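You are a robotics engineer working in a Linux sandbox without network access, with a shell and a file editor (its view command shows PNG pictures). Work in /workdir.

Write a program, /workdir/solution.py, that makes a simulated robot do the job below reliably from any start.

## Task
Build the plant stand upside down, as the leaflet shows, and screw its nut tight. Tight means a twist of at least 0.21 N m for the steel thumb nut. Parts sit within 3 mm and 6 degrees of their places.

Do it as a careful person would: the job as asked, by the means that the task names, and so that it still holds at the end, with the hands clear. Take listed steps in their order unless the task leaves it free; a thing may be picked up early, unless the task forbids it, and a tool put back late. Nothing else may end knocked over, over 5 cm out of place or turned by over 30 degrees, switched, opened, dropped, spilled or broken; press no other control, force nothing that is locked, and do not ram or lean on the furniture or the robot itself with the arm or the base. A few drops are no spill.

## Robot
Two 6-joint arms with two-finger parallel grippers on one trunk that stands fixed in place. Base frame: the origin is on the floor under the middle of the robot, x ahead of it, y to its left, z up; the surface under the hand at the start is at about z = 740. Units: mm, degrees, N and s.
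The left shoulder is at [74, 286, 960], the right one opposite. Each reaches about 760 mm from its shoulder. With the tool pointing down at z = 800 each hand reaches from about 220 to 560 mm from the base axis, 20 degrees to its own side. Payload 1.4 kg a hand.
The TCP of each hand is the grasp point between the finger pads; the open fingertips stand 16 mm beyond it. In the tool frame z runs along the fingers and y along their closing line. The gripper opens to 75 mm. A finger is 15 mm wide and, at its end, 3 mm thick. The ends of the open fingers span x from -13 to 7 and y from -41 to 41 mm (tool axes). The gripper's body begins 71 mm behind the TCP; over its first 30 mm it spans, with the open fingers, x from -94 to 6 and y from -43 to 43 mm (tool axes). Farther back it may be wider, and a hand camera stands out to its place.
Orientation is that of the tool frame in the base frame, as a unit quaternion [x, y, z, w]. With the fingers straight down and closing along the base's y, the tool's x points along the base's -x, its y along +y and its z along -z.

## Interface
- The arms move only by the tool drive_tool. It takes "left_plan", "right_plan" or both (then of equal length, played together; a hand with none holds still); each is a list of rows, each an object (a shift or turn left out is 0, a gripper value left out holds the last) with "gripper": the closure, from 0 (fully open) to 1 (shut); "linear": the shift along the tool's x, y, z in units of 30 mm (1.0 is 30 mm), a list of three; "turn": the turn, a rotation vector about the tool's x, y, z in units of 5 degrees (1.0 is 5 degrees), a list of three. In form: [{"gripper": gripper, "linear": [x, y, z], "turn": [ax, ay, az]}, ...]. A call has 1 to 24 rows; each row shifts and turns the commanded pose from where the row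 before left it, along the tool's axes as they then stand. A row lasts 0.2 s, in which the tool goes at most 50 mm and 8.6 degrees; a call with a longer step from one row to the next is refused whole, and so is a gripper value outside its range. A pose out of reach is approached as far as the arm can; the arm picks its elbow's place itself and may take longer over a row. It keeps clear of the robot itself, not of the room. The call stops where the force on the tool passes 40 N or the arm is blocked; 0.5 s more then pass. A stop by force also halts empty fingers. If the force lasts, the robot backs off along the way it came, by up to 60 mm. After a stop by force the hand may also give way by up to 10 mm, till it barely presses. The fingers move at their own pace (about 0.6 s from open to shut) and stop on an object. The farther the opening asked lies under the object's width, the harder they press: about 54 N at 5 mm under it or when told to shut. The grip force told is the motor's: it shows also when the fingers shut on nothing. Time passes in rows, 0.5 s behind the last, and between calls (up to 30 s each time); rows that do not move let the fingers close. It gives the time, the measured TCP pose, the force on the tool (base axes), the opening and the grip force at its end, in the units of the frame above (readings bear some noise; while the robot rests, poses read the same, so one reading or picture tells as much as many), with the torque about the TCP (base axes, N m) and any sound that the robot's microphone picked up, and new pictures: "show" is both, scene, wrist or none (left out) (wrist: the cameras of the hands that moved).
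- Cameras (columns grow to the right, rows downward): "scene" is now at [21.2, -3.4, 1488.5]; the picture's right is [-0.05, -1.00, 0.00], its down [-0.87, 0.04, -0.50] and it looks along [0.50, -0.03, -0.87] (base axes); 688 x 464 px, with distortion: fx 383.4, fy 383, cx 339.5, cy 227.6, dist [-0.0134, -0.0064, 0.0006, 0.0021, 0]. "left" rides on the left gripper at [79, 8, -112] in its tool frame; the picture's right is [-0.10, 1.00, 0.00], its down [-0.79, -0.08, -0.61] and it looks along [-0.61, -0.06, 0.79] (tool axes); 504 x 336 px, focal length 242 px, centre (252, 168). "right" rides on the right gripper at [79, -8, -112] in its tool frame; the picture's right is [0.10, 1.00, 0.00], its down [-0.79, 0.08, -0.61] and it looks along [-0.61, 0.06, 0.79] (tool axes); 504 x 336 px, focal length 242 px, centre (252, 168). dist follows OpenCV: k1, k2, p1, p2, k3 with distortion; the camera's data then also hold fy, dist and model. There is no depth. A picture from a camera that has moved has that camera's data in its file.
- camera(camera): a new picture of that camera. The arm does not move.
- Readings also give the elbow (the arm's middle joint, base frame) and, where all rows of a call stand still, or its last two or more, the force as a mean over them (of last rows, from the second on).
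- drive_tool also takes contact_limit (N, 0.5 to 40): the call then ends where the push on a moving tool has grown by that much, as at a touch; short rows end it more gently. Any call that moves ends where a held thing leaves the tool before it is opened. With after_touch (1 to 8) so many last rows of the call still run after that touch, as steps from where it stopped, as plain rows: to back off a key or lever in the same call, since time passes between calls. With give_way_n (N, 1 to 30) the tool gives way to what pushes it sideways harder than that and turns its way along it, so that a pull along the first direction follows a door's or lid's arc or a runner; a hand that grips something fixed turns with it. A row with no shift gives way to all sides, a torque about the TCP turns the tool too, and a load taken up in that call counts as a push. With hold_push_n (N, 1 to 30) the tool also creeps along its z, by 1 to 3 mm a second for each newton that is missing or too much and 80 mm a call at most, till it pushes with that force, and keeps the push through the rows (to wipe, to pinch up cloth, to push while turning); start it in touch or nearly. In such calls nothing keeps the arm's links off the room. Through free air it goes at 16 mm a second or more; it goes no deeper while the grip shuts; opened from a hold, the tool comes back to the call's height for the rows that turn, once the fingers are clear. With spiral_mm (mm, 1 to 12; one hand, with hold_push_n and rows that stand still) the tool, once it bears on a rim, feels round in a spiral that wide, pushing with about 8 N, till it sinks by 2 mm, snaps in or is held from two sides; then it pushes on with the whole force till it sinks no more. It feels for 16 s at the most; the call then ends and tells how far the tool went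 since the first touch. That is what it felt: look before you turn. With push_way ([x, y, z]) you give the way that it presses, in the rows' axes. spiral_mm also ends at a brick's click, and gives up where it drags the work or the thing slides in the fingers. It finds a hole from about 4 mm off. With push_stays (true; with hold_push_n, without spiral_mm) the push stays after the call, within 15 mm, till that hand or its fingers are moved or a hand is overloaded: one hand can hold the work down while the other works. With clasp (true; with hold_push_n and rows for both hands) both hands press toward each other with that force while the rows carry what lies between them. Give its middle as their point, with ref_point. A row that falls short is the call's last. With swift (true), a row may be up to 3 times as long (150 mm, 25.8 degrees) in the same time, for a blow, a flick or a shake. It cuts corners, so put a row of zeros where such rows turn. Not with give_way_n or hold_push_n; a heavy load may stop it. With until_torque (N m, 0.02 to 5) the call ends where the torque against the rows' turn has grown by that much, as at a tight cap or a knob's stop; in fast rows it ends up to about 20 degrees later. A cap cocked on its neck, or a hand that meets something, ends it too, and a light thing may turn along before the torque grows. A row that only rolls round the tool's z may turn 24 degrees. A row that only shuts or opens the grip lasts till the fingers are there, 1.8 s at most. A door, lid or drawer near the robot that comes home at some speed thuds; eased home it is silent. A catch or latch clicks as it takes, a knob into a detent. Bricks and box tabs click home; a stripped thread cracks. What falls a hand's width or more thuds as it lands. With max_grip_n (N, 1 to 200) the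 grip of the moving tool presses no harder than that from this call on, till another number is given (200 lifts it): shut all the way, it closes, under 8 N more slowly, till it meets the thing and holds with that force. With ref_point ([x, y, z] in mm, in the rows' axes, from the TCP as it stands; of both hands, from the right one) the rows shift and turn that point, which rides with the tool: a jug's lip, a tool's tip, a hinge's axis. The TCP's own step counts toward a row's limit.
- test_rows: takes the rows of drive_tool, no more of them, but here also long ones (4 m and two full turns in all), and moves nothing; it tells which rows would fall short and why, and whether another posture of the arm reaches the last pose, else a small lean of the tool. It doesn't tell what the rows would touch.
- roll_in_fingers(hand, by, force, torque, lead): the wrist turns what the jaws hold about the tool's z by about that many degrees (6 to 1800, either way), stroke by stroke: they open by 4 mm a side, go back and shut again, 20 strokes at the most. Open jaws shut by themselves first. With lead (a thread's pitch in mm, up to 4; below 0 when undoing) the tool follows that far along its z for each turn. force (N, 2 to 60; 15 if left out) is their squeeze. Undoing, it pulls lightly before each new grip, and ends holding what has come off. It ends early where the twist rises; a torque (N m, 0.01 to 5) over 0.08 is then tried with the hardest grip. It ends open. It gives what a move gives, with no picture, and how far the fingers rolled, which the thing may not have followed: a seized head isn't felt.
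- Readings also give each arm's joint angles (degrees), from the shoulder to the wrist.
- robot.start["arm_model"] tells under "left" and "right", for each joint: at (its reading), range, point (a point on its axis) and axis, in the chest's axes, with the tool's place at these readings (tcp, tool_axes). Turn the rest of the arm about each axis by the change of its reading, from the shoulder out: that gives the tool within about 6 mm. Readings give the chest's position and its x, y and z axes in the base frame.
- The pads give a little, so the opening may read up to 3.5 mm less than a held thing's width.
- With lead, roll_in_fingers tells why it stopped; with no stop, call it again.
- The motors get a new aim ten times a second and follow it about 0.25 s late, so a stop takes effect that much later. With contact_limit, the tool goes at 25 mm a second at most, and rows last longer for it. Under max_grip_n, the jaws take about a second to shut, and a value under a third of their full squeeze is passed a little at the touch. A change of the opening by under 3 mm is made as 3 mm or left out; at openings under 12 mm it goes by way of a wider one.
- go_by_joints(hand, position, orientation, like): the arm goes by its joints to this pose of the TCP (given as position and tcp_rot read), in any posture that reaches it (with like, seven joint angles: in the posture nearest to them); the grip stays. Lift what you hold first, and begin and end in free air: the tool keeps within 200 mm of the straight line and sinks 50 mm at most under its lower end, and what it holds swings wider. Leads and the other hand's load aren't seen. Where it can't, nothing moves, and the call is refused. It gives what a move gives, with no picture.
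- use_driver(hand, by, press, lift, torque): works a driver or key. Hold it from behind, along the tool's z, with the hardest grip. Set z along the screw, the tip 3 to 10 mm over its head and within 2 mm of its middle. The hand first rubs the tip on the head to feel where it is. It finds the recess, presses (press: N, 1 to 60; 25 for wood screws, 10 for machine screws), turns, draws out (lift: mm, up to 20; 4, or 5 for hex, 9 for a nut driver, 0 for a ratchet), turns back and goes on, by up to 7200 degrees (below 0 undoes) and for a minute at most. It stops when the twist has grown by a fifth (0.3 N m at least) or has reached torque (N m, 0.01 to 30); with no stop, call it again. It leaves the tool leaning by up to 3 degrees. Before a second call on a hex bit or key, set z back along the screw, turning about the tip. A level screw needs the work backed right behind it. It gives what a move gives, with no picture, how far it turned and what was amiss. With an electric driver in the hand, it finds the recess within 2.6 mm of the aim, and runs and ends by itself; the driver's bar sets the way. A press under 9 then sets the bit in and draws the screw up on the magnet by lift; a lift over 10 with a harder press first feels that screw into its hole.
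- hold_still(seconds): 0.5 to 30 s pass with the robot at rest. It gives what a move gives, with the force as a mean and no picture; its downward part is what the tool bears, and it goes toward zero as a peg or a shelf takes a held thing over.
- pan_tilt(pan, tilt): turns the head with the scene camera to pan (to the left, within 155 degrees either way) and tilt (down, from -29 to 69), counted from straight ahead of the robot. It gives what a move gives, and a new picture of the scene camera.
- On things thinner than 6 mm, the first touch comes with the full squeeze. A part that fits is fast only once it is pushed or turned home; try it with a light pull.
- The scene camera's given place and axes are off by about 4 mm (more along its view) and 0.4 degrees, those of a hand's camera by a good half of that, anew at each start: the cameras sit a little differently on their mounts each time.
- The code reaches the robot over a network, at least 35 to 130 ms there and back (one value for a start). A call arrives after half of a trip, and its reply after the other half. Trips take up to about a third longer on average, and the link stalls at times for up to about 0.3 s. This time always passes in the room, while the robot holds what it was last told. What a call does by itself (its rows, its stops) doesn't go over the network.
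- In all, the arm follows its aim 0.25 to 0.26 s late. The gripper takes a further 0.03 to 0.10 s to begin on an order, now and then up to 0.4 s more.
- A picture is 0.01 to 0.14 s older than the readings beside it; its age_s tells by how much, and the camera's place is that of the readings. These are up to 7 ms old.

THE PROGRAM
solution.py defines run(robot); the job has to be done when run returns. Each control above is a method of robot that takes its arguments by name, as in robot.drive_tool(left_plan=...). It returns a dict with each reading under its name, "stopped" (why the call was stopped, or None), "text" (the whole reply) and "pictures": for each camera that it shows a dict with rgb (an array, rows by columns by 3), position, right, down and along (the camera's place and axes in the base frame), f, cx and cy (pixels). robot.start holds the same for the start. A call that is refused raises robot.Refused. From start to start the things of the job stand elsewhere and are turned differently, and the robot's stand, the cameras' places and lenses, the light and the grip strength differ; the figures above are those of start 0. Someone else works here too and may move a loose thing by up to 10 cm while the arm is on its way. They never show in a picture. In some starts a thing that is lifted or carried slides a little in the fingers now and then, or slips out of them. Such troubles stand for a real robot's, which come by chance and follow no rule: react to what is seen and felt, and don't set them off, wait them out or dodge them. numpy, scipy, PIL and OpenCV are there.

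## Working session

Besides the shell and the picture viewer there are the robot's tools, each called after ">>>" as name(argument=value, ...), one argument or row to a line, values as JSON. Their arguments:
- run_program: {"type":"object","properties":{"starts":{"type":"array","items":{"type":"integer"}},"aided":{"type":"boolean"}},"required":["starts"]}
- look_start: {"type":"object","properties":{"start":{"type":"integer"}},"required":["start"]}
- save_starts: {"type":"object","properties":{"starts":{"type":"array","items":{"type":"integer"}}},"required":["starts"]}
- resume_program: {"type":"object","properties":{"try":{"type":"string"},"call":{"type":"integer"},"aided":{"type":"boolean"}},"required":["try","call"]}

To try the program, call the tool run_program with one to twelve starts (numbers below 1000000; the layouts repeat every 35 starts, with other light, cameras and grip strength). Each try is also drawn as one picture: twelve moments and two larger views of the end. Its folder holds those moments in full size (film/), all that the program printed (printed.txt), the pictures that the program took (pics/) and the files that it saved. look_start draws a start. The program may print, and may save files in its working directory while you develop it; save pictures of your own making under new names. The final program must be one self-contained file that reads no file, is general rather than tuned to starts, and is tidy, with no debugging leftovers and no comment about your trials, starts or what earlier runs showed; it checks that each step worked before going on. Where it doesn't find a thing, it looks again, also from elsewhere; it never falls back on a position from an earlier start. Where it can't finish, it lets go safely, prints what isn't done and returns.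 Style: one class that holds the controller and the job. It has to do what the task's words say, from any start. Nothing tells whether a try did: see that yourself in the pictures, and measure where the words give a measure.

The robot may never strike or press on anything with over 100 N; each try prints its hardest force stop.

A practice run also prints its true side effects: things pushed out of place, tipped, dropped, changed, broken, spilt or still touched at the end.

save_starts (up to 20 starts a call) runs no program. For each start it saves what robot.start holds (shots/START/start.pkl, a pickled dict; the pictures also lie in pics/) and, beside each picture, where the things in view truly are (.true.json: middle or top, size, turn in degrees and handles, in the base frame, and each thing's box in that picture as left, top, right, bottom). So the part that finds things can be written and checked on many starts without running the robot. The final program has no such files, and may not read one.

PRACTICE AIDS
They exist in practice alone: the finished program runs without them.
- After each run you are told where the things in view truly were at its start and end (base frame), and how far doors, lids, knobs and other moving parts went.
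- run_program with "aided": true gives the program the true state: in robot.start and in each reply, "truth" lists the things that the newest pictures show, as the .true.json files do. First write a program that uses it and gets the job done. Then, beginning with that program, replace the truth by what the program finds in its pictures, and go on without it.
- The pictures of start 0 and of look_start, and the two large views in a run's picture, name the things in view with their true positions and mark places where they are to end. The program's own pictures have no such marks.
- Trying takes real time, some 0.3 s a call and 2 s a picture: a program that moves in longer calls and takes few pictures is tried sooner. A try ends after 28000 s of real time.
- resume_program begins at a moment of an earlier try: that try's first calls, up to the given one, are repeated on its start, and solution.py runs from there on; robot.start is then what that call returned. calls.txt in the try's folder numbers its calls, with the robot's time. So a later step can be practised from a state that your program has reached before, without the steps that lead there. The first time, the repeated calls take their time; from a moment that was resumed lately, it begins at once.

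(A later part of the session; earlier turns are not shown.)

>>> run_program(
  starts=[362,363,364,365,366,367,368,369,370,371,372],
)

```text
start 362: the program ran to its end; ended at 1027 s after 702 calls; force stops 0; side effects: none; picture: runs/050_start362/film.png
truly, at the start (base frame, mm): round stand top middle [525.0, 30.0, 839.0], turned -90.0 degrees; maple cleat middle [359.0, 234.0, 761.0], turned -1.0 degrees; turned pillar middle [585.0, 200.0, 775.0], turned 87.0 degrees; curved walnut leg middle [509.0, -140.0, 810.0], turned 0.0 degrees; curved walnut leg middle [509.0, -196.0, 810.0], turned 0.0 degrees; curved walnut leg middle [509.0, -252.0, 810.0], turned 0.0 degrees; curved walnut leg middle [509.0, -308.0, 810.0], turned 0.0 degrees; brass leg plate middle [630.0, 193.0, 758.0], turned 66.0 degrees; steel thumb nut middle [502.0, 418.0, 760.0], turned 40.0 degrees; plant stand board middle [485.0, 30.0, 746.0], turned -90.0 degrees; leg holder middle [484.0, -224.0, 768.0], turned -90.0 degrees; pillar holder middle [565.0, 320.0, 763.0], turned -90.0 degrees
truly, at the end (base frame, mm): round stand top middle [378.0, -2.0, 839.0], turned 83.0 degrees; maple cleat middle [378.0, -3.0, 777.0], turned -96.0 degrees; turned pillar middle [378.0, -3.0, 833.0], turned -99.0 degrees; curved walnut leg middle [369.0, -66.0, 904.0], turned -99.0 degrees; curved walnut leg middle [314.0, 7.0, 904.0], turned 171.0 degrees; curved walnut leg middle [442.0, -12.0, 904.0], turned -9.0 degrees; curved walnut leg middle [388.0, 61.0, 904.0], turned 81.0 degrees; brass leg plate middle [378.0, -2.0, 903.0], turned -43.0 degrees; steel thumb nut middle [378.0, -2.0, 917.0], turned -67.0 degrees; leg holder middle [484.0, -224.0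, 768.0], turned -90.0 degrees; pillar holder middle [565.0, 320.0, 763.0], turned -90.0 degrees
The cleat has slipped out of the fingers.
The stand is built, and its nut took a twist of 0.39 N m.

start 363: the program ran to its end; ended at 1002 s after 784 calls; force stops 0; side effects: none; picture: runs/050_start363/film.png
truly, at the start (base frame, mm): round stand top middle [528.0, -14.0, 839.0], turned -90.0 degrees; maple cleat middle [329.0, 152.0, 761.0], turned -82.0 degrees; turned pillar middle [529.0, 342.0, 815.0], turned -54.0 degrees; curved walnut leg middle [513.0, -184.0, 810.0], turned 0.0 degrees; curved walnut leg middle [513.0, -240.0, 810.0], turned 0.0 degrees; curved walnut leg middle [513.0, -296.0, 810.0], turned 0.0 degrees; curved walnut leg middle [513.0, -352.0, 810.0], turned 0.0 degrees; brass leg plate middle [601.0, 126.0, 758.0], turned -114.0 degrees; steel thumb nut middle [417.0, 383.0, 760.0], turned -77.0 degrees; pillar holder middle [568.0, 276.0, 763.0], turned -90.0 degrees; plant stand board middle [488.0, -14.0, 746.0], turned -90.0 degrees; leg holder middle [488.0, -268.0, 768.0], turned -90.0 degrees
truly, at the end (base frame, mm): round stand top middle [369.0, -33.0, 839.0], turned 60.0 degrees; maple cleat middle [369.0, -33.0, 777.0], turned 59.0 degrees; turned pillar middle [369.0, -33.0, 833.0], turned 58.0 degrees; curved walnut leg middle [335.0, -88.0, 904.0], turned -122.0 degrees; curved walnut leg middle [314.0, 1.0, 904.0], turned 148.0 degrees; curved walnut leg middle [424.0, -68.0, 904.0], turned -32.0 degrees; curved walnut leg middle [403.0, 22.0, 904.0], turned 58.0 degrees; brass leg plate middle [368.0, -33.0, 903.0], turned 121.0 degrees; steel thumb nut middle [369.0, -33.0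, 917.0], turned 27.0 degrees; leg holder middle [488.0, -268.0, 768.0], turned -90.0 degrees
The stand is built, and its nut took a twist of 0.38 N m.

start 364: the program ran to its end; ended at 902 s after 629 calls; force stops 0; side effects: none; picture: runs/050_start364/film.png
truly, at the start (base frame, mm): round stand top middle [343.0, -124.0, 839.0], turned 104.0 degrees; maple cleat middle [371.0, 101.0, 761.0], turned 136.0 degrees; turned pillar middle [459.0, 377.0, 763.0], turned -96.0 degrees; curved walnut leg middle [453.0, -276.0, 810.0], turned 0.0 degrees; curved walnut leg middle [453.0, -332.0, 810.0], turned 0.0 degrees; curved walnut leg middle [453.0, -388.0, 810.0], turned 0.0 degrees; curved walnut leg middle [453.0, -444.0, 810.0], turned 0.0 degrees; brass leg plate middle [504.0, -114.0, 758.0], turned -10.0 degrees; steel thumb nut middle [302.0, 282.0, 760.0], turned -157.0 degrees; leg holder middle [428.0, -360.0, 768.0], turned -90.0 degrees; plant stand board middle [429.0, -106.0, 746.0], turned -90.0 degrees; pillar holder middle [509.0, 185.0, 763.0], turned -90.0 degrees
truly, at the end (base frame, mm): round stand top middle [349.0, -47.0, 839.0], turned 36.0 degrees; maple cleat middle [348.0, -47.0, 777.0], turned 36.0 degrees; turned pillar middle [349.0, -46.0, 833.0], turned 35.0 degrees; curved walnut leg middle [385.0, -100.0, 904.0], turned -55.0 degrees; curved walnut leg middle [402.0, -10.0, 904.0], turned 35.0 degrees; curved walnut leg middle [295.0, -83.0, 904.0], turned -145.0 degrees; curved walnut leg middle [312.0, 7.0, 904.0], turned 125.0 degrees; brass leg plate middle [349.0, -47.0, 903.0], turned -155.0 degrees; steel thumb nut middle [349.0, -47.0, 917.0], turned 107.0 degrees; leg holder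 middle [428.0, -359.0, 768.0], turned -90.0 degrees
The cleat has slipped out of the fingers.
The stand is built, and its nut took a twist of 0.38 N m.

start 365: the program ran to its end; ended at 869 s after 605 calls; force stops 0; side effects: none; picture: runs/050_start365/film.png
truly, at the start (base frame, mm): round stand top middle [427.0, 59.0, 839.0], turned -90.0 degrees; maple cleat middle [250.0, 271.0, 761.0], turned -104.0 degrees; turned pillar middle [472.0, 452.0, 815.0], turned -59.0 degrees; curved walnut leg middle [413.0, -111.0, 810.0], turned 0.0 degrees; curved walnut leg middle [413.0, -167.0, 810.0], turned 0.0 degrees; curved walnut leg middle [414.0, -223.0, 810.0], turned 0.0 degrees; curved walnut leg middle [414.0, -279.0, 810.0], turned 0.0 degrees; brass leg plate middle [456.0, 230.0, 758.0], turned -90.0 degrees; steel thumb nut middle [336.0, 437.0, 760.0], turned -95.0 degrees; leg holder middle [388.0, -195.0, 768.0], turned -90.0 degrees; plant stand board middle [387.0, 59.0, 746.0], turned -90.0 degrees; pillar holder middle [465.0, 350.0, 763.0], turned -90.0 degrees
truly, at the end (base frame, mm): round stand top middle [302.0, 38.0, 839.0], turned 103.0 degrees; maple cleat middle [302.0, 38.0, 777.0], turned 103.0 degrees; turned pillar middle [303.0, 39.0, 833.0], turned 102.0 degrees; curved walnut leg middle [240.0, 25.0, 904.0], turned -168.0 degrees; curved walnut leg middle [317.0, -25.0, 904.0], turned -78.0 degrees; curved walnut leg middle [366.0, 52.0, 904.0], turned 12.0 degrees; curved walnut leg middle [289.0, 102.0, 904.0], turned 102.0 degrees; brass leg plate middle [302.0, 38.0, 903.0], turned -86.0 degrees; steel thumb nut middle [302.0, 38.0, 917.0], turned -165.0 degrees; pillar holder middle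 [465.0, 350.0, 763.0], turned -90.0 degrees; leg holder middle [388.0, -195.0, 768.0], turned -90.0 degrees
The nut has slipped out of the fingers.
The stand is built, and its nut took a twist of 0.40 N m.

start 366: the program ran to its end; ended at 982 s after 683 calls; force stops 2, the hardest at 40 N; side effects: none; picture: runs/050_start366/film.png
truly, at the start (base frame, mm): round stand top middle [346.0, 9.0, 839.0], turned -66.0 degrees; maple cleat middle [280.0, 302.0, 761.0], turned -92.0 degrees; turned pillar middle [448.0, 349.0, 815.0], turned 87.0 degrees; curved walnut leg middle [453.0, -170.0, 810.0], turned -1.0 degrees; curved walnut leg middle [452.0, -226.0, 810.0], turned -1.0 degrees; curved walnut leg middle [451.0, -282.0, 810.0], turned -1.0 degrees; curved walnut leg middle [451.0, -338.0, 810.0], turned -1.0 degrees; brass leg plate middle [543.0, -77.0, 758.0], turned 18.0 degrees; steel thumb nut middle [360.0, 379.0, 760.0], turned 30.0 degrees; pillar holder middle [515.0, 289.0, 763.0], turned -91.0 degrees; leg holder middle [427.0, -253.0, 768.0], turned -91.0 degrees; plant stand board middle [431.0, 1.0, 746.0], turned -91.0 degrees
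truly, at the end (base frame, mm): round stand top middle [365.0, 6.0, 839.0], turned 96.0 degrees; maple cleat middle [365.0, 6.0, 777.0], turned 95.0 degrees; turned pillar middle [365.0, 6.0, 833.0], turned -85.0 degrees; curved walnut leg middle [371.0, -58.0, 904.0], turned -85.0 degrees; curved walnut leg middle [301.0, 0.0, 904.0], turned -175.0 degrees; curved walnut leg middle [429.0, 12.0, 904.0], turned 5.0 degrees; curved walnut leg middle [359.0, 70.0, 904.0], turned 95.0 degrees; brass leg plate middle [365.0, 6.0, 903.0], turned -21.0 degrees; steel thumb nut middle [365.0, 6.0, 917.0], turned 52.0 degrees; leg holder middle [427.0, -252.0, 768.0], turned -91.0 degrees; pillar holder middle [515.0, 290.0, 763.0], turned -91.0 degrees
The stand is built, and its nut took a twist of 0.37 N m.

start 367: the program ran to its end; ended at 918 s after 744 calls; force stops 0; side effects: none; picture: runs/050_start367/film.png
truly, at the start (base frame, mm): round stand top middle [525.0, 40.0, 839.0], turned -87.0 degrees; maple cleat middle [361.0, 205.0, 761.0], turned 122.0 degrees; turned pillar middle [602.0, 395.0, 815.0], turned 132.0 degrees; curved walnut leg middle [517.0, -130.0, 810.0], turned 3.0 degrees; curved walnut leg middle [519.0, -186.0, 810.0], turned 3.0 degrees; curved walnut leg middle [522.0, -242.0, 810.0], turned 3.0 degrees; curved walnut leg middle [524.0, -298.0, 810.0], turned 3.0 degrees; brass leg plate middle [582.0, 204.0, 758.0], turned -92.0 degrees; steel thumb nut middle [369.0, 402.0, 760.0], turned -29.0 degrees; plant stand board middle [485.0, 38.0, 746.0], turned -87.0 degrees; leg holder middle [495.0, -215.0, 768.0], turned -87.0 degrees; pillar holder middle [552.0, 332.0, 763.0], turned -87.0 degrees
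truly, at the end (base frame, mm): round stand top middle [367.0, 2.0, 839.0], turned 63.0 degrees; maple cleat middle [367.0, 3.0, 777.0], turned -117.0 degrees; turned pillar middle [367.0, 3.0, 833.0], turned -119.0 degrees; curved walnut leg middle [311.0, 34.0, 904.0], turned 151.0 degrees; curved walnut leg middle [336.0, -54.0, 904.0], turned -119.0 degrees; curved walnut leg middle [399.0, 59.0, 904.0], turned 61.0 degrees; curved walnut leg middle [424.0, -29.0, 904.0], turned -29.0 degrees; brass leg plate middle [367.0, 2.0, 903.0], turned -127.0 degrees; steel thumb nut middle [367.0, 2.0, 917.0], turned -131.0 degrees; leg holder middle [496.0, -215.0, 768.0], turned -87.0 degrees; pillar holder middle [552.0, 332.0, 763.0], turned -87.0 degrees
The stand is built, and its nut took a twist of 0.38 N m.

start 368: the program ran to its end; ended at 952 s after 710 calls; force stops 0; side effects: none; picture: runs/050_start368/film.png
truly, at the start (base frame, mm): round stand top middle [478.0, 45.0, 839.0], turned -89.0 degrees; maple cleat middle [301.0, 223.0, 761.0], turned -3.0 degrees; turned pillar middle [438.0, 403.0, 815.0], turned 157.0 degrees; curved walnut leg middle [467.0, -126.0, 810.0], turned 1.0 degrees; curved walnut leg middle [468.0, -182.0, 810.0], turned 1.0 degrees; curved walnut leg middle [470.0, -238.0, 810.0], turned 1.0 degrees; curved walnut leg middle [471.0, -294.0, 810.0], turned 1.0 degrees; brass leg plate middle [583.0, 179.0, 758.0], turned -89.0 degrees; steel thumb nut middle [310.0, 355.0, 760.0], turned 82.0 degrees; leg holder middle [444.0, -210.0, 768.0], turned -89.0 degrees; plant stand board middle [438.0, 44.0, 746.0], turned -89.0 degrees; pillar holder middle [511.0, 336.0, 763.0], turned -89.0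 degrees; plant stand leaflet middle [742.0, 82.0, 873.0], turned -91.0 degrees
truly, at the end (base frame, mm): round stand top middle [344.0, 23.0, 839.0], turned 92.0 degrees; maple cleat middle [345.0, 23.0, 777.0], turned -88.0 degrees; turned pillar middle [345.0, 23.0, 833.0], turned -89.0 degrees; curved walnut leg middle [346.0, -42.0, 904.0], turned -89.0 degrees; curved walnut leg middle [280.0, 22.0, 904.0], turned -179.0 degrees; curved walnut leg middle [409.0, 24.0, 904.0], turned 1.0 degrees; curved walnut leg middle [344.0, 88.0, 904.0], turned 91.0 degrees; brass leg plate middle [345.0, 23.0, 903.0], turned -179.0 degrees; steel thumb nut middle [344.0, 23.0, 917.0], turned -139.0 degrees; pillar holder middle [511.0, 336.0, 763.0], turned -89.0 degrees; leg holder middle [444.0, -210.0, 768.0], turned -89.0 degrees
The nut has slipped out of the fingers.
The stand is built, and its nut took a twist of 0.34 N m.

start 369: the program ran to its end; ended at 892 s after 614 calls; force stops 0; side effects: none; picture: runs/050_start369/film.png
truly, at the start (base frame, mm): round stand top middle [526.0, 23.0, 839.0], turned -89.0 degrees; maple cleat middle [326.0, 75.0, 761.0], turned -95.0 degrees; turned pillar middle [432.0, 356.0, 775.0], turned -74.0 degrees; curved walnut leg middle [513.0, -147.0, 810.0], turned 1.0 degrees; curved walnut leg middle [514.0, -203.0, 810.0], turned 1.0 degrees; curved walnut leg middle [515.0, -259.0, 810.0], turned 1.0 degrees; curved walnut leg middle [516.0, -315.0, 810.0], turned 1.0 degrees; brass leg plate middle [547.0, 179.0, 758.0], turned -23.0 degrees; steel thumb nut middle [439.0, 313.0, 760.0], turned 153.0 degrees; plant stand board middle [486.0, 22.0, 746.0], turned -89.0 degrees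; leg holder middle [489.0, -232.0, 768.0], turned -89.0 degrees; pillar holder middle [561.0, 314.0, 763.0], turned -89.0 degrees
truly, at the end (base frame, mm): round stand top middle [376.0, -12.0, 839.0], turned 78.0 degrees; maple cleat middle [376.0, -13.0, 777.0], turned 78.0 degrees; turned pillar middle [376.0, -13.0, 833.0], turned 167.0 degrees; curved walnut leg middle [361.0, -75.0, 904.0], turned -103.0 degrees; curved walnut leg middle [313.0, 3.0, 904.0], turned 167.0 degrees; curved walnut leg middle [439.0, -28.0, 904.0], turned -13.0 degrees; curved walnut leg middle [391.0, 50.0, 904.0], turned 77.0 degrees; brass leg plate middle [376.0, -12.0, 903.0], turned -79.0 degrees; steel thumb nut middle [376.0, -12.0, 917.0], turned -67.0 degrees; leg holder middle [489.0, -232.0, 768.0], turned -89.0 degrees; pillar holder middle [561.0, 314.0, 763.0], turned -89.0 degrees
The stand is built, and its nut took a twist of 0.38 N m.

start 370: the program ran to its end; ended at 994 s after 712 calls; force stops 0; side effects: none; picture: runs/050_start370/film.png
truly, at the start (base frame, mm): round stand top middle [429.0, -37.0, 839.0], turned -89.0 degrees; maple cleat middle [258.0, 11.0, 761.0], turned -115.0 degrees; turned pillar middle [332.0, 197.0, 775.0], turned 96.0 degrees; curved walnut leg middle [415.0, -207.0, 810.0], turned 1.0 degrees; curved walnut leg middle [415.0, -263.0, 810.0], turned 1.0 degrees; curved walnut leg middle [416.0, -319.0, 810.0], turned 1.0 degrees; curved walnut leg middle [417.0, -375.0, 810.0], turned 1.0 degrees; brass leg plate middle [522.0, 135.0, 758.0], turned 34.0 degrees; steel thumb nut middle [486.0, 331.0, 760.0], turned 20.0 degrees; leg holder middle [391.0, -291.0, 768.0], turned -89.0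 degrees; plant stand board middle [389.0, -37.0, 746.0], turned -89.0 degrees; pillar holder middle [466.0, 254.0, 763.0], turned -89.0 degrees
truly, at the end (base frame, mm): round stand top middle [333.0, 18.0, 839.0], turned 76.0 degrees; maple cleat middle [334.0, 17.0, 777.0], turned 76.0 degrees; turned pillar middle [334.0, 18.0, 833.0], turned -16.0 degrees; curved walnut leg middle [316.0, -45.0, 904.0], turned -106.0 degrees; curved walnut leg middle [272.0, 35.0, 904.0], turned 164.0 degrees; curved walnut leg middle [396.0, 0.0, 904.0], turned -16.0 degrees; curved walnut leg middle [351.0, 80.0, 904.0], turned 74.0 degrees; brass leg plate middle [334.0, 17.0, 903.0], turned 157.0 degrees; steel thumb nut middle [333.0, 18.0, 917.0], turned -158.0 degrees; leg holder middle [391.0, -291.0, 768.0], turned -89.0 degrees; pillar holder middle [466.0, 254.0, 763.0], turned -89.0 degrees
The stand is built, and its nut took a twist of 0.34 N m.

start 371: the program ran to its end; ended at 821 s after 559 calls; force stops 0; side effects: none; picture: runs/050_start371/film.png
truly, at the start (base frame, mm): round stand top middle [305.0, -43.0, 839.0], turned -131.0 degrees; maple cleat middle [301.0, 178.0, 761.0], turned -117.0 degrees; turned pillar middle [481.0, 336.0, 815.0], turned 29.0 degrees; curved walnut leg middle [427.0, -217.0, 810.0], turned 0.0 degrees; curved walnut leg middle [427.0, -273.0, 810.0], turned 0.0 degrees; curved walnut leg middle [427.0, -329.0, 810.0], turned 0.0 degrees; curved walnut leg middle [427.0, -385.0, 810.0], turned 0.0 degrees; brass leg plate middle [511.0, 128.0, 758.0], turned 134.0 degrees; steel thumb nut middle [389.0, 211.0, 760.0], turned 154.0 degrees; leg holder middle [402.0, -301.0, 768.0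], turned -90.0 degrees; plant stand board middle [403.0, -47.0, 746.0], turned -90.0 degrees; pillar holder middle [483.0, 243.0, 763.0], turned -90.0 degrees; plant stand leaflet middle [688.0, -65.0, 873.0], turned -93.0 degrees
truly, at the end (base frame, mm): round stand top middle [312.0, -35.0, 839.0], turned -65.0 degrees; maple cleat middle [312.0, -35.0, 777.0], turned 115.0 degrees; turned pillar middle [312.0, -35.0, 833.0], turned 113.0 degrees; curved walnut leg middle [286.0, 24.0, 904.0], turned 113.0 degrees; curved walnut leg middle [371.0, -9.0, 904.0], turned 24.0 degrees; curved walnut leg middle [252.0, -61.0, 904.0], turned -157.0 degrees; curved walnut leg middle [338.0, -94.0, 904.0], turned -67.0 degrees; brass leg plate middle [312.0, -34.0, 903.0], turned 76.0 degrees; steel thumb nut middle [312.0, -35.0, 917.0], turned 12.0 degrees; leg holder middle [402.0, -300.0, 768.0], turned -90.0 degrees; pillar holder middle [483.0, 243.0, 763.0], turned -90.0 degrees
The stand is built, and its nut took a twist of 0.37 N m.

start 372: the program ran to its end; ended at 876 s after 618 calls; force stops 0; side effects: none; picture: runs/050_start372/film.png
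truly, at the start (base frame, mm): round stand top middle [525.0, 30.0, 839.0], turned -90.0 degrees; maple cleat middle [374.0, 86.0, 761.0], turned -76.0 degrees; turned pillar middle [542.0, 382.0, 815.0], turned -108.0 degrees; curved walnut leg middle [509.0, -140.0, 810.0], turned 0.0 degrees; curved walnut leg middle [509.0, -196.0, 810.0], turned 0.0 degrees; curved walnut leg middle [509.0, -252.0, 810.0], turned 0.0 degrees; curved walnut leg middle [509.0, -308.0, 810.0], turned 0.0 degrees; brass leg plate middle [614.0, 190.0, 758.0], turned 129.0 degrees; steel thumb nut middle [432.0, 443.0, 752.0], turned 108.0 degrees; pillar holder middle [565.0, 320.0, 763.0], turned -90.0 degrees; plant stand board middle [485.0, 30.0, 746.0], turned -90.0 degrees; leg holder middle [484.0, -224.0, 768.0], turned -90.0 degrees
truly, at the end (base frame, mm): round stand top middle [373.0, -4.0, 839.0], turned 97.0 degrees; maple cleat middle [373.0, -4.0, 777.0], turned 97.0 degrees; turned pillar middle [373.0, -4.0, 833.0], turned 6.0 degrees; curved walnut leg middle [380.0, -69.0, 904.0], turned -84.0 degrees; curved walnut leg middle [309.0, -11.0, 904.0], turned -174.0 degrees; curved walnut leg middle [438.0, 2.0, 904.0], turned 6.0 degrees; curved walnut leg middle [367.0, 60.0, 904.0], turned 96.0 degrees; brass leg plate middle [373.0, -5.0, 903.0], turned 44.0 degrees; steel thumb nut middle [373.0, -4.0, 917.0], turned -9.0 degrees; leg holder middle [484.0, -224.0, 768.0], turned -90.0 degrees
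The stand is built, and its nut took a twist of 0.38 N m.
```

```bash
cd /workdir; awk 'NF>4' runs/050_start366/calls.txt | cut -c1-200 | head; head -3 runs/050_start366/calls.txt; ls runs/050_start366/pics/*.png | sed 's/.*\///; s/.png//' | tr '\n' ' ' | fold -w 200; sed -n 50,80p p/60_moving.py
```

```text
1 4.1 s drive_tool
2 6.5 s drive_tool
3 7.6 s pan_tilt
000_left 000_right 000_scene 004_scene 007_left 009_left 012_left 016_right 018_right 021_right 023_scene 025_left 028_left 030_left 033_left 036_left 039_left 042_left 056_left 063_left 065_left 068_
scene 070_left 073_left 075_left 078_left 080_left 084_left 087_left 092_right 095_left 096_right 106_left 107_right 113_left 116_left 118_left 122_left 125_left 127_right 130_left 131_right 160_left 
161_right 165_right 167_right 171_right 175_right 180_left 183_right 184_left 204_right 205_left 208_left 212_left 214_left 227_left 230_right 232_right 240_right 243_right 247_left 250_right 251_left
 262_right 263_left 287_right 288_left 293_left 296_left 298_left 310_left 313_right 315_right 321_right 325_right 327_scene 329_right 330_scene 336_right 337_scene 346_right 347_scene 351_left 354_le
ft 356_left 370_left 373_right 375_right 384_right 389_right 398_left 401_right 402_left 423_right 424_left 431_right 434_right 436_right 444_right 446_right 448_left 452_right 453_left 468_right 469_
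left 472_left 475_left 477_left 486_left 488_left 491_right 493_left 494_right 510_left 511_right 518_left 519_right 522_left 523_right 534_left 535_right 545_left 546_right 561_left 562_right 572_lef
t 573_right 588_left 589_right 600_left 601_right 611_left 612_right 624_left 625_right 639_left 640_right 652_left 653_right 663_left 664_right 681_left 682_right 702_left 703_right 722_left 723_righ
t             self.aim[hand], self.wanted[hand] = tool_reading(self.reply, hand), self.joints[hand]
        elif 'out of reach' in self.reply['text']:
            self.wanted[hand] = self.joints[hand]
            self.aim[hand] = links(hand, self.joints[hand] + self.lead(hand, self.joints[hand], 0))[6]
        else:
            return count == len(aims)
        return False

    def crowded(self, hand, q):
        """Whether the robot might stop an arm on its way through these joint readings, short of itself."""
        points = np.r_[HAND_BALLS[:, :3], BODY_SKIN[hand][::8]]
        return self.clearance(hand, q, points, self.arm_room(OTHER[hand])).min() < 38

    def read(self, hand, travel):
        """Follows the play in an arm's joints, and lets its unexplained errors wander, as it has moved."""
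        q = joints_for(hand, tool_reading(self.reply, hand))
        moved = q - self.joints[hand]
        self.slack[hand] = np.where(travel > 1.5, self.way[hand], np.clip(self.slack[hand] + moved / 0.13, -1, 1))
        self.joints[hand] = q
        for what, degrees in FADING.items():
            keep, at = np.exp(-(1.6 + np.linalg.norm(travel)) / degrees), self.slot[hand, what]
            self.errors[at] *= keep
            self.covariance[at, :] *= keep
            self.covariance[:, at] *= keep
            self.covariance[at, at] += (1 - keep ** 2) * ARM_ERRORS[what]

    def goal(self, hand):
        """Where the tool was last meant to be."""
        q = self.wanted[hand]
        return self.base(hand) @ links(hand, q + self.joint_error(hand, q))[6]
```

View /workdir/runs/050_start366/film.png

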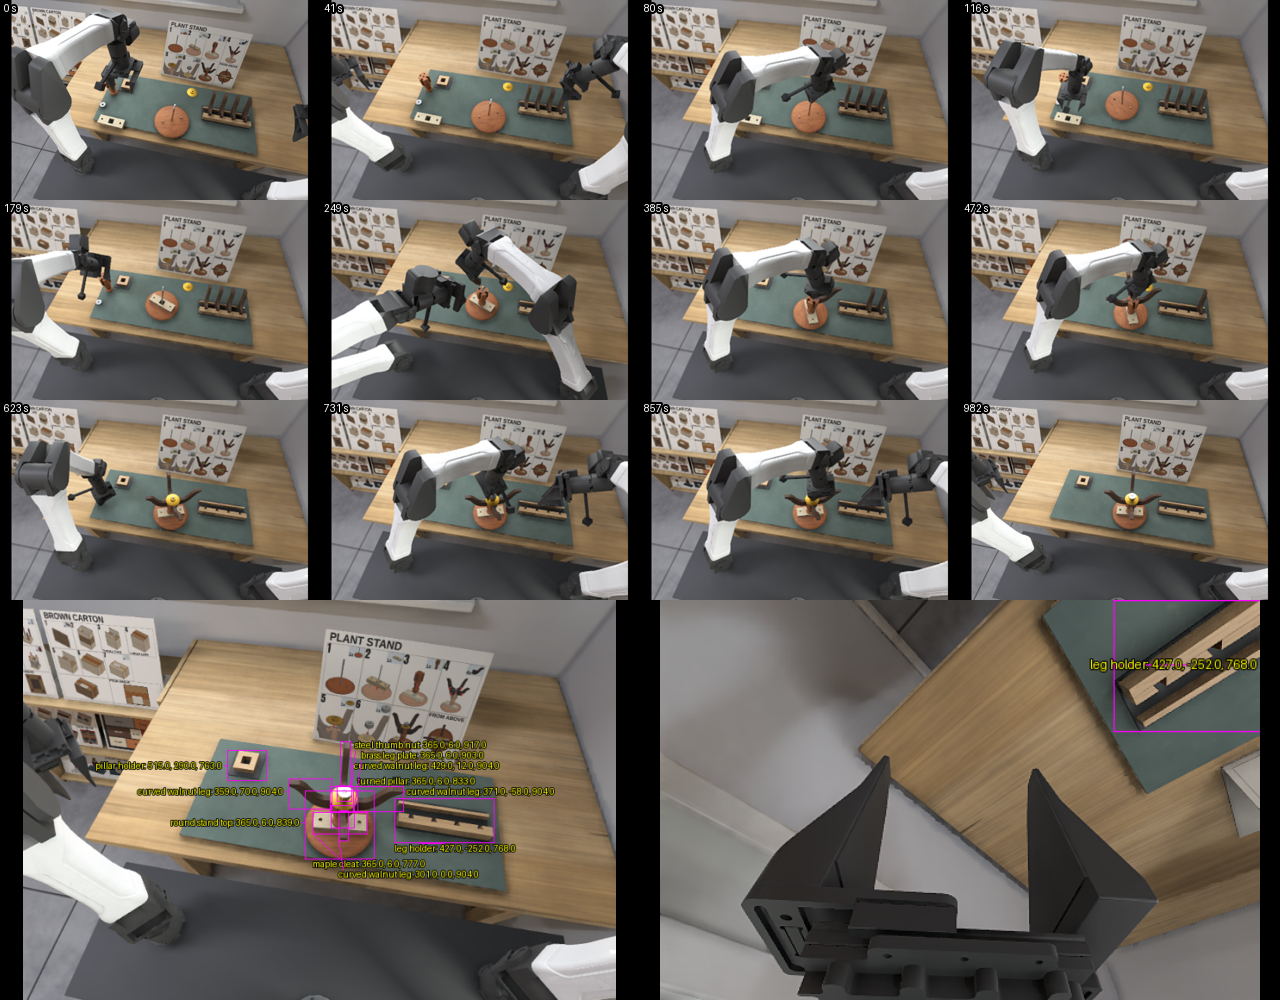

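```bash
cd /workdir && python - <<'EOF'
import cv2,numpy as np
d='/workdir/runs/050_start366/pics/'
n=['023_scene','025_left','028_left','030_left','033_left','036_left','039_left','042_left','056_left','063_left','065_left','068_scene']
ims=[]
for x in n:
    im=cv2.resize(cv2.imread(d+x+'.png'),(420,280)); cv2.putText(im,x,(4,18),0,.6,(0,255,255),2); ims.append(im)
cv2.imwrite('/workdir/m330.png',np.vstack([np.hstack(ims[i:i+4]) for i in range(0,12,4)]))
EOF
sed -n 20,68p runs/050_start366/calls.txt | awk '{printf "%s:%s:%s ", $1,$2,substr($4,1,1)} END{print ""}' | fold -w 200; ./mk.sh - cleat_done; grep -n "def move_stand" -A42 p/80_job.py
```

```text
20:47.8:c 21:54.4:d 22:54.5:c 23:57.6:d 24:57.6:c 25:62.5:d 26:62.6:c 27:69.2:d 28:69.3:c 29:71.5:d 30:73.3:d 31:73.3:c 32:74.7:d 33:74.8:c 34:76.2:d 35:77.0:d 36:78.7:d 37:79.9:d 38:80.7:d 39:83.3:d 
40:84.0:d 41:85.8:d 42:86.6:d 43:87.9:d 44:89.3:d 45:89.3:c 46:91.2:d 47:92.7:d 48:94.0:d 49:98.3:d 50:98.4:c 51:102.7:d 52:102.9:c 53:107.7:d 54:107.7:c 55:112.1:d 56:112.1:c 57:115.6:d 58:115.7:c 59
:120.5:d 60:120.5:c 61:126.9:d 62:127.0:c 63:128.3:d 64:128.3:c 65:129.6:d 66:130.9:d 67:132.9:d 68:133.0:c 
255:    def move_stand(self, target):
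256-        """Carries the stand by its rod, low over the board."""
257-        way = self.stand_way(target)
258-        choice = None if way is None else self.choose('top', way[None, ::max(len(way) // 4, 1)])
259-        if not choice:
260-            return
261-        _, hand, grasp, width, _ = choice
262-        self.make_room(hand, way[::2] @ grasp)
263-        if not self.take('top', hand, grasp, width):
264-            return
265-        grasp = inv(self.local['top'])
266-        self.follow(hand, [self.goal(hand)] * 3, free=False, push=np.array([0.7, 0.4, 0.1]) * self.load(hand)[0])
267-        self.line(hand, way[0] @ grasp)
268-        if self.holding(hand) and self.follow(hand, np.r_[way, way[-1:]] @ grasp):
269-            self.line(hand, way[-1] @ grasp)
270-        if self.holding(hand):
271-            self.set_down(hand, self.pose('board') @ level(inv(self.pose('board')) @ self.pose('top')))
272-        else:
273-            self.let_go(hand, 20)
274-
275-    # ------------------------------------------------------------ fitting
276-
277-    def stand_lost(self):
278-        """Whether the stand was not where it should show."""
279-        return 'top' not in self.local or 'top' in self.missed and not self.seen & set(self.fitted)
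280-
281-    def offset(self, name, seat):
282-        """Where a part is, seen from its seat."""
283-        return (inv(self.pose(SEATS[kind_of(name)][0]) @ seat) @ self.pose(name))[:3, 3]
284-
285-    def height(self, name, seat):
286-        return self.offset(name, seat)[2]
287-
288-    def tool_over(self, name, seat, height, aside=(0, 0)):
289-        """The tool pose at which a held part is at a height over its seat."""
290-        return self.pose(SEATS[kind_of(name)][0]) @ seat @ shift(*aside, height) @ inv(self.local[name])
291-
292-    def watch(self, name, seat, height):
293-        """Gives a second camera that sees a held part meet the stand: at best the other hand's, from the side."""
294-        hand = self.parent[name]
295-        spot = self.pose(SEATS[kind_of(name)][0]) @ seat @ shift(z=height)
296-        targets = apply(spot, WATCHED[kind_of(name)])
297-        own = unit((targets.mean(0) - self.eye(hand)[:3, 3]) * [1, 1, 0])
```

View /workdir/m330.png

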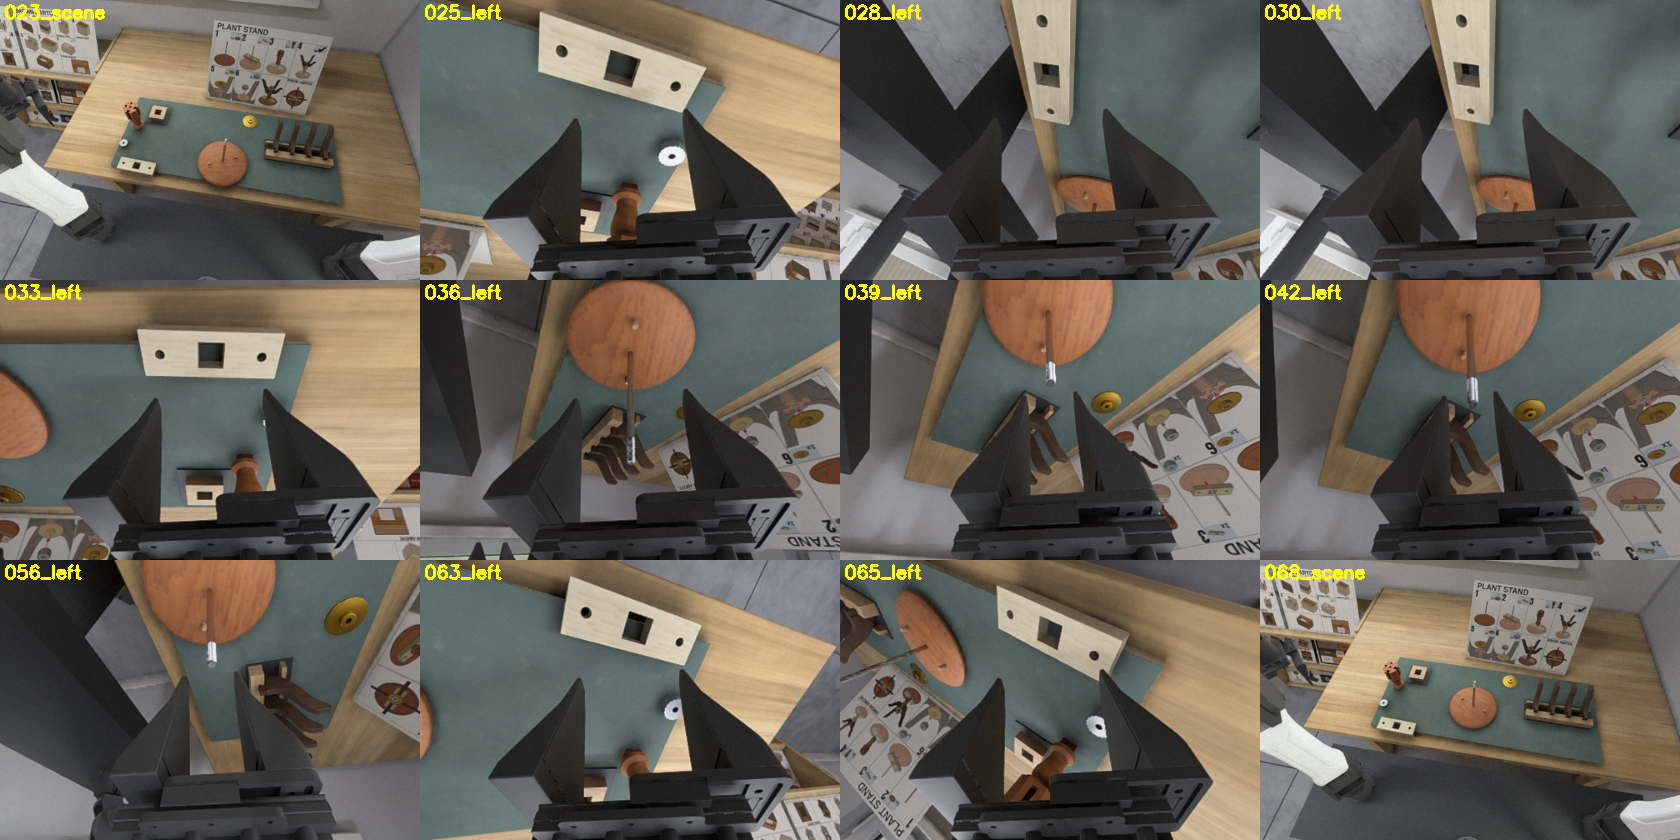

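>>> run_program(
  starts=[366],
)

```text
start 366: the program ran to its end; ended at 129 s after 74 calls; force stops 0; side effects: none; picture: runs/051_start366/film.png
truly, at the start (base frame, mm): round stand top middle [346.0, 9.0, 839.0], turned -66.0 degrees; maple cleat middle [280.0, 302.0, 761.0], turned -92.0 degrees; turned pillar middle [448.0, 349.0, 815.0], turned 87.0 degrees; curved walnut leg middle [453.0, -170.0, 810.0], turned -1.0 degrees; curved walnut leg middle [452.0, -226.0, 810.0], turned -1.0 degrees; curved walnut leg middle [451.0, -282.0, 810.0], turned -1.0 degrees; curved walnut leg middle [451.0, -338.0, 810.0], turned -1.0 degrees; brass leg plate middle [543.0, -77.0, 758.0], turned 18.0 degrees; steel thumb nut middle [360.0, 379.0, 760.0], turned 30.0 degrees; pillar holder middle [515.0, 289.0, 763.0], turned -91.0 degrees; leg holder middle [427.0, -253.0, 768.0], turned -91.0 degrees; plant stand board middle [431.0, 1.0, 746.0], turned -91.0 degrees
truly, at the end (base frame, mm): round stand top middle [345.0, 8.0, 839.0], turned -112.0 degrees; maple cleat middle [345.0, 9.0, 777.0], turned 68.0 degrees; turned pillar middle [448.0, 349.0, 815.0], turned 87.0 degrees; curved walnut leg middle [453.0, -170.0, 810.0], turned -1.0 degrees; curved walnut leg middle [452.0, -226.0, 810.0], turned -1.0 degrees; curved walnut leg middle [451.0, -282.0, 810.0], turned -1.0 degrees; curved walnut leg middle [451.0, -338.0, 810.0], turned -1.0 degrees; brass leg plate middle [543.0, -77.0, 758.0], turned 18.0 degrees; steel thumb nut middle [360.0, 379.0, 760.0], turned 30.0 degrees; plant stand board middle [431.0, 1.0, 746.0], turned -91.0 degrees; leg holder middle [427.0, -253.0, 768.0], turned -91.0 degrees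; pillar holder middle [515.0, 289.0, 763.0], turned -91.0 degrees; plant stand leaflet middle [729.0, -94.0, 873.0], turned -94.0 degrees
fitted ['cleat'] real 120s cpu 24s
```

```bash
cd /workdir && cp clean_050.py solution.py; grep -v "   at " runs/051_start366/log.txt | cut -c1-190 | sed -n 1,70p
```

```text
[0 0s] look scene  board:0.62/178/1 rack:0.81/316/1 socket:0.72/70/1 leg1:0.65/76/1 leg2:0.61/76/0 leg3:0.58/76/0 leg4:0.59/73/0 
[0 0s] find top True [347.2  11.6 752.4] yaw 115 tilt 0 top:0.71/225/0
[3 7s] look scene  board:0.65/197/0 rack:0.82/317/0 socket:0.77/148/0 leg1:0.65/75/0 leg2:0.63/76/0 leg3:0.60/76/0 leg4:0.61/74/0 
[3 7s] find top True [348.4  11.  752.7] yaw 114 tilt 0 top:0.71/223/0
[3 7s] find cleat True [292.  312.8 735. ] yaw 90 tilt 15 cleat:0.89/116/4
[3 7s] find pillar True [449.2 353.3 752.5] yaw -3 tilt 0 pillar:0.81/141/0
[3 7s] find plate True [546.4 -73.1 752.3] yaw -1 tilt 0 plate:0.91/61/0
[3 7s] find nut True [360.5 381.3 752.3] yaw -2 tilt 0 nut:0.88/27/0
[5 14s] look left doubt 1.1 board:0.94/56/0 rack:0.75/56/0 socket:0.81/176/3 top:0.73/89/2 cleat:0.29/24/11 pillar:0.84/193/1 leg1:0.67/73/2 leg2:0.81/14/0 plate:0.81/63/7 nut:0.90/39/1 
[7 18s] look left doubt 0.8 board:0.87/55/3 rack:0.80/52/0 socket:0.89/82/0 top:0.64/216/4 pillar:0.95/52/2 leg1:0.65/71/0 leg2:0.60/41/0 leg3:0.68/35/0 leg4:0.80/31/2 plate:0.76/55/1 
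[9 23s] look left doubt 1.2 board:0.88/64/1 socket:0.83/164/2 cleat:0.20/132/2 WIDE-cleat:0.84/130/84 pillar:0.86/53/0 plate:0.95/12/2 nut:0.87/33/0 MISSED cleat
[12 30s] look right doubt 1.0 board:0.88/66/1 rack:0.87/457/2 socket:0.91/24/1 top:0.64/43/2 leg1:0.83/112/1 leg2:0.81/114/1 leg3:0.79/116/2 leg4:0.72/66/0 plate:0.91/71/1 MISSED cleat
[14 34s] look right doubt 0.9 board:0.92/56/0 rack:0.81/329/2 leg1:0.76/131/2 leg2:0.72/120/1 leg3:0.71/102/1 leg4:0.77/59/0 plate:0.93/86/0 MISSED cleat
[16 39s] look right doubt 0.6 board:0.89/58/1 rack:0.82/183/1 socket:0.83/85/0 top:0.69/207/2 pillar:0.82/71/1 leg1:0.85/133/3 leg2:0.81/151/2 leg3:0.80/142/4 leg4:0.67/24/1 plate:0.89/38/0 
[18 44s] look scene  board:0.71/168/1 rack:0.82/317/0 socket:0.77/148/0 top:0.72/223/0 cleat:0.90/115/2 pillar:0.80/142/0 leg1:0.68/75/0 leg2:0.62/77/0 leg3:0.59/76/0 leg4:0.62/74/0 plate:0.
[20 46s] look left doubt 0.5 board:0.54/95/0 socket:0.95/48/1 top:0.66/60/1 pillar:0.87/47/1 nut:0.69/20/0 
[20 46s] find cleat True [278.5 303.4 752.5] yaw 88 tilt 0 cleat:0.93/338/0
[22 51s] look left doubt 0.6 board:0.97/21/1 socket:0.89/66/0 pillar:0.86/162/3 nut:0.79/27/1 
[22 51s] find cleat True [278.7 303.4 752.5] yaw 88 tilt 0 cleat:0.95/234/0
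[22 51s] locate cleat True
[22 51s] MARK begun
[24 54s] look left doubt 0.6 board:0.86/38/0 pillar:0.82/58/2 nut:0.76/57/1 
[24 54s] find cleat True [279.7 303.6 752. ] yaw 88 tilt 3 cleat:0.97/289/0
[26 58s] look left doubt 0.5 board:0.71/117/0 rack:0.77/51/0 socket:0.84/43/0 top:0.65/144/2 leg3:0.53/15/0 leg4:0.69/18/0 plate:0.71/17/0 nut:0.76/63/1 
[26 58s] find cleat True [278.8 303.2 752.2] yaw 88 tilt 1 cleat:0.94/292/0
[26 58s] locate cleat True
[28 67s] look left doubt 0.8 board:0.77/35/0 rack:0.80/165/4 leg1:0.58/111/2 leg2:0.59/65/0 leg3:0.62/47/1 leg4:0.71/38/0 
[28 67s] find top True [346.5  11.2 753. ] yaw 115 tilt 0 top:0.61/413/0
[28 67s] locate top True
[28 67s] move stand [346.5  11.2 753. ] 115 -> [346.4  10.5 752.5] 70
[28 67s] take top left lean 10 [  1.7   0.4 167. ]
[31 72s] look left doubt 0.8 board:0.88/63/1 rack:0.83/185/2 top:0.65/251/0 leg1:0.67/84/0 leg2:0.69/53/0 plate:0.87/80/0 
[33 74s] look left doubt 0.7 board:0.86/61/0 rack:0.77/113/1 top:0.66/275/1 leg1:0.70/87/1 leg2:0.70/22/0 plate:0.85/74/0 
[35 77s]  took True gap 7.0 [-0.6  0.   0.4 -0.3  0.  -0. ]
[44 88s] look left doubt 0.7 board:0.81/52/1 rack:0.77/129/1 top:0.61/260/4 leg1:0.64/113/1 leg2:0.65/72/0 leg3:0.83/22/0 plate:0.82/86/1 
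[44 88s]  stand at [345.3   9.8 752.7] 69
[44 88s] take cleat left lean 30 [-5.   0.  21.4]
[47 92s] look left doubt 0.6 socket:0.94/46/1 cleat:0.97/257/0 pillar:0.76/64/1 nut:0.64/32/2 
[49 94s] look left doubt 0.5 cleat:0.97/267/0 pillar:0.74/20/3 nut:0.63/30/2 
[51 96s]  took True gap 43.3 [-0.1 -0.   0.6  0.   0.   0. ]
[53 98s] look left doubt 0.5 board:0.91/17/0 socket:0.91/64/2 cleat:0.95/203/0 pillar:0.81/80/3 nut:0.78/61/1 
[53 98s] MARK cleat_held
[56 106s] look left doubt 0.6 board:0.86/39/1 rack:0.85/178/0 top:0.59/100/0 cleat:0.87/203/1 leg1:0.68/117/1 leg2:0.68/45/0 plate:0.87/86/0 
[60 118s] look right doubt 0.6 board:0.91/21/0 socket:0.82/110/0 top:0.64/293/6 cleat:0.87/149/1 pillar:0.88/50/2 
[60 118s] MARK cleat_gate
[63 119s] look left doubt 0.4 board:0.76/24/1 rack:0.88/80/1 top:0.52/329/5 WIDE-top:0.53/327/1 cleat:0.89/187/1 plate:0.94/49/2 
[64 119s] look right doubt 0.5 board:0.93/19/0 socket:0.81/110/0 top:0.61/263/4 cleat:0.87/150/12 pillar:0.87/43/1 
[66 122s] enter cleat True
[73 128s] look left doubt 0.4 board:0.79/26/0 rack:0.88/52/0 top:0.54/400/1 WIDE-top:0.54/401/0 cleat:0.94/232/2 plate:0.89/77/3 
[74 128s] look right doubt 0.5 board:0.94/28/0 socket:0.82/110/0 top:0.61/266/6 cleat:0.87/193/5 pillar:0.91/50/1 nut:0.79/15/0 
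[74 128s] cleat seated at [-0.5 -0.6  0.2] False
[74 128s] MARK cleat_done
[74 128s] END ['cleat']
```

```bash
cd /workdir && cat > solution.py <<'EOF'
def run(robot):
    r = robot.start
    print(r.get('stopped'), r['left_position'], r['left_ft_force'], r['right_position'], r['right_ft_force'])
EOF
awk '{d=$2-p; p=$2; if ($4=="drive_tool") printf "%s:%.1f ", $1,d; else printf "%s ", substr($4,1,1)} END{print ""}' runs/050_start366/calls.txt | cut -c1-2600 | fold -w 200
```

```text
1:4.1 2:2.4 p 4:7.6 c 6:4.8 c 8:4.9 c 10:3.8 11:2.5 c 13:3.8 c 15:5.3 c 17:4.6 c 19:2.6 c 21:6.6 c 23:3.1 c 25:4.9 c 27:6.6 c 29:2.2 30:1.8 c 32:1.4 c 34:1.4 35:0.8 36:1.7 37:1.2 38:0.8 39:2.6 40:0.7 
41:1.8 42:0.8 43:1.3 44:1.4 c 46:1.9 47:1.5 48:1.3 49:4.3 c 51:4.3 c 53:4.8 c 55:4.4 c 57:3.5 c 59:4.8 c 61:6.4 c 63:1.3 c 65:1.3 66:1.3 67:2.0 c 69:4.8 c 71:1.3 72:4.0 73:6.7 c t 76:1.2 c c 79:2.4 t 
81:1.1 t 83:1.1 84:0.8 85:1.8 86:1.3 c c 89:5.6 90:1.2 91:1.3 92:3.4 c 94:6.4 c 96:1.3 c 98:1.2 99:1.4 100:2.0 c 102:4.8 c 104:5.7 c t 107:1.3 c c t 111:2.2 t 113:1.2 t 115:1.4 t 117:1.8 t 119:1.7 t 1
21:1.7 t 123:1.8 t 125:1.8 t 127:1.7 t 129:1.3 t 131:0.7 t 133:1.4 t 135:1.5 c c 138:1.8 139:3.9 c 141:1.3 c 143:1.3 144:1.4 145:2.0 c 147:5.8 148:4.7 c 150:2.0 t 152:4.4 c t 155:1.6 c c t 159:2.1 t 1
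61:1.1 t 163:1.4 t 165:1.7 t 167:1.1 t 169:1.5 t 171:0.8 t 173:1.3 t 175:1.4 c c 178:6.3 179:2.1 c 181:3.5 182:1.8 c 184:1.3 c 186:1.3 187:0.8 188:1.3 189:1.2 190:0.8 191:1.8 192:0.7 193:1.8 194:0.8 1
95:1.4 196:1.3 c 198:1.7 199:3.9 c 201:1.3 c 203:1.3 204:0.7 205:0.8 206:0.9 207:1.4 208:2.0 c 210:5.6 211:3.8 c 213:2.0 214:5.3 c t 217:1.4 c c t 221:2.2 t 223:2.5 t 225:2.3 t 227:2.6 t 229:1.0 c c t
 233:2.2 t 235:2.6 t 237:2.3 t 239:2.5 t 241:1.2 t 243:1.4 t 245:1.8 t 247:1.7 t 249:0.7 t 251:1.3 t 253:1.3 c c t 257:4.5 258:5.1 c 260:3.3 261:2.6 c 263:1.3 c 265:1.3 266:1.3 267:1.3 268:0.8 269:2.6
 270:0.7 271:1.8 272:0.8 273:1.3 274:1.4 c 276:1.8 277:2.8 c 279:1.3 c 281:1.2 282:0.8 283:0.8 284:1.3 285:2.0 c 287:5.3 288:5.3 c 290:1.7 c 292:1.5 c c 295:2.3 296:2.6 297:2.4 298:2.6 299:1.0 c c 302
:2.4 303:1.3 304:1.3 305:1.8 306:1.8 307:0.8 308:2.2 309:1.4 c c 312:6.6 313:1.1 314:4.2 c 316:3.6 317:2.8 c 319:1.2 c 321:1.2 322:0.8 323:0.7 324:1.4 325:1.2 326:0.7 327:4.3 328:0.7 329:2.1 330:0.8 3
31:1.8 332:1.3 c 334:1.6 335:2.6 c 337:1.2 c 339:1.3 340:0.7 341:0.8 342:0.7 343:0.8 344:1.4 345:2.0 c 347:5.9 348:0.8 349:5.5 350:1.2 c 352:1.8 t 354:5.3 t 356:5.4 t 358:0.7 c t 361:1.2 c c t 365:2.2
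 t 367:2.6 t 369:1.2 t 371:1.4 t 373:1.7 t 375:1.7 t 377:1.2 t 379:0.8 t 381:1.4 t 383:1.4 c c t 387:5.4 388:2.0 389:1.3 390:4.4 c 392:2.0 393:2.8 c 395:1.3 c 397:1.3 398:0.7 399:0.8 400:0.8 401:0.7 4
02:1.4 403:2.0 c 405:3.8 c 407:4.0 c t 410:1.3 c c t 414:2.1 t 416:1.2 t 418:1.6 t 420:1.5 t 422:0.8 t 424:1.4 t 426:1.4 c c 429:5.5 430:2.8 c 432:2.0 433:2.4 c 435:1.2 c 437:1.2 438:0.8 439:0.8 440:0
.7 441:0.8 442:1.3 443:2.0 c 445:5.6 c 447:1.8 448:4.1 c 450:1.4 c c t 454:2.1 t 456:2.6 t 458:2.3 t 460:1.1 t 462:0.9 t 464:0.8 t 466:1.4 467:1.3 c c 470:3.4 471:1.2 472:4.6 473:1.2 474:5.2 c c 477:1
```

>>> resume_program(
  try="050_start366",
  call=115,
)

```text
start 366: the program ran to its end; ended at 202 s after 0 calls; force stops 2, the hardest at 40 N; side effects: stand pillar is still touched; picture: runs/052_start366/film.png
truly, at the start (base frame, mm): round stand top middle [346.0, 9.0, 839.0], turned -66.0 degrees; maple cleat middle [280.0, 302.0, 761.0], turned -92.0 degrees; turned pillar middle [448.0, 349.0, 815.0], turned 87.0 degrees; curved walnut leg middle [453.0, -170.0, 810.0], turned -1.0 degrees; curved walnut leg middle [452.0, -226.0, 810.0], turned -1.0 degrees; curved walnut leg middle [451.0, -282.0, 810.0], turned -1.0 degrees; curved walnut leg middle [451.0, -338.0, 810.0], turned -1.0 degrees; brass leg plate middle [543.0, -77.0, 758.0], turned 18.0 degrees; steel thumb nut middle [360.0, 379.0, 760.0], turned 30.0 degrees; pillar holder middle [515.0, 289.0, 763.0], turned -91.0 degrees; leg holder middle [427.0, -253.0, 768.0], turned -91.0 degrees; plant stand board middle [431.0, 1.0, 746.0], turned -91.0 degrees
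truly, at the end (base frame, mm): round stand top middle [404.0, 51.0, 839.0], turned -114.0 degrees; maple cleat middle [404.0, 51.0, 777.0], turned -114.0 degrees; turned pillar middle [404.0, 51.0, 960.0], turned 66.0 degrees; curved walnut leg middle [453.0, -170.0, 810.0], turned -1.0 degrees; curved walnut leg middle [452.0, -226.0, 810.0], turned -1.0 degrees; curved walnut leg middle [451.0, -282.0, 810.0], turned -1.0 degrees; curved walnut leg middle [451.0, -338.0, 810.0], turned -1.0 degrees; brass leg plate middle [543.0, -77.0, 758.0], turned 18.0 degrees; steel thumb nut middle [360.0, 379.0, 760.0], turned 30.0 degrees; plant stand board middle [431.0, 1.0, 746.0], turned -91.0 degrees; leg holder middle [427.0, -253.0, 768.0], turned -91.0 degrees; pillar holder middle [515.0, 289.0, 763.0], turned -91.0 degrees; plant stand leaflet middle [729.0, -94.0, 873.0], turned -94.0 degrees
None [396.5, 45.8, 1008.0] [2.7, -0.5, 0.9] [386.6, -83.9, 1004.2] [1.1, -0.1, 0.6]
```

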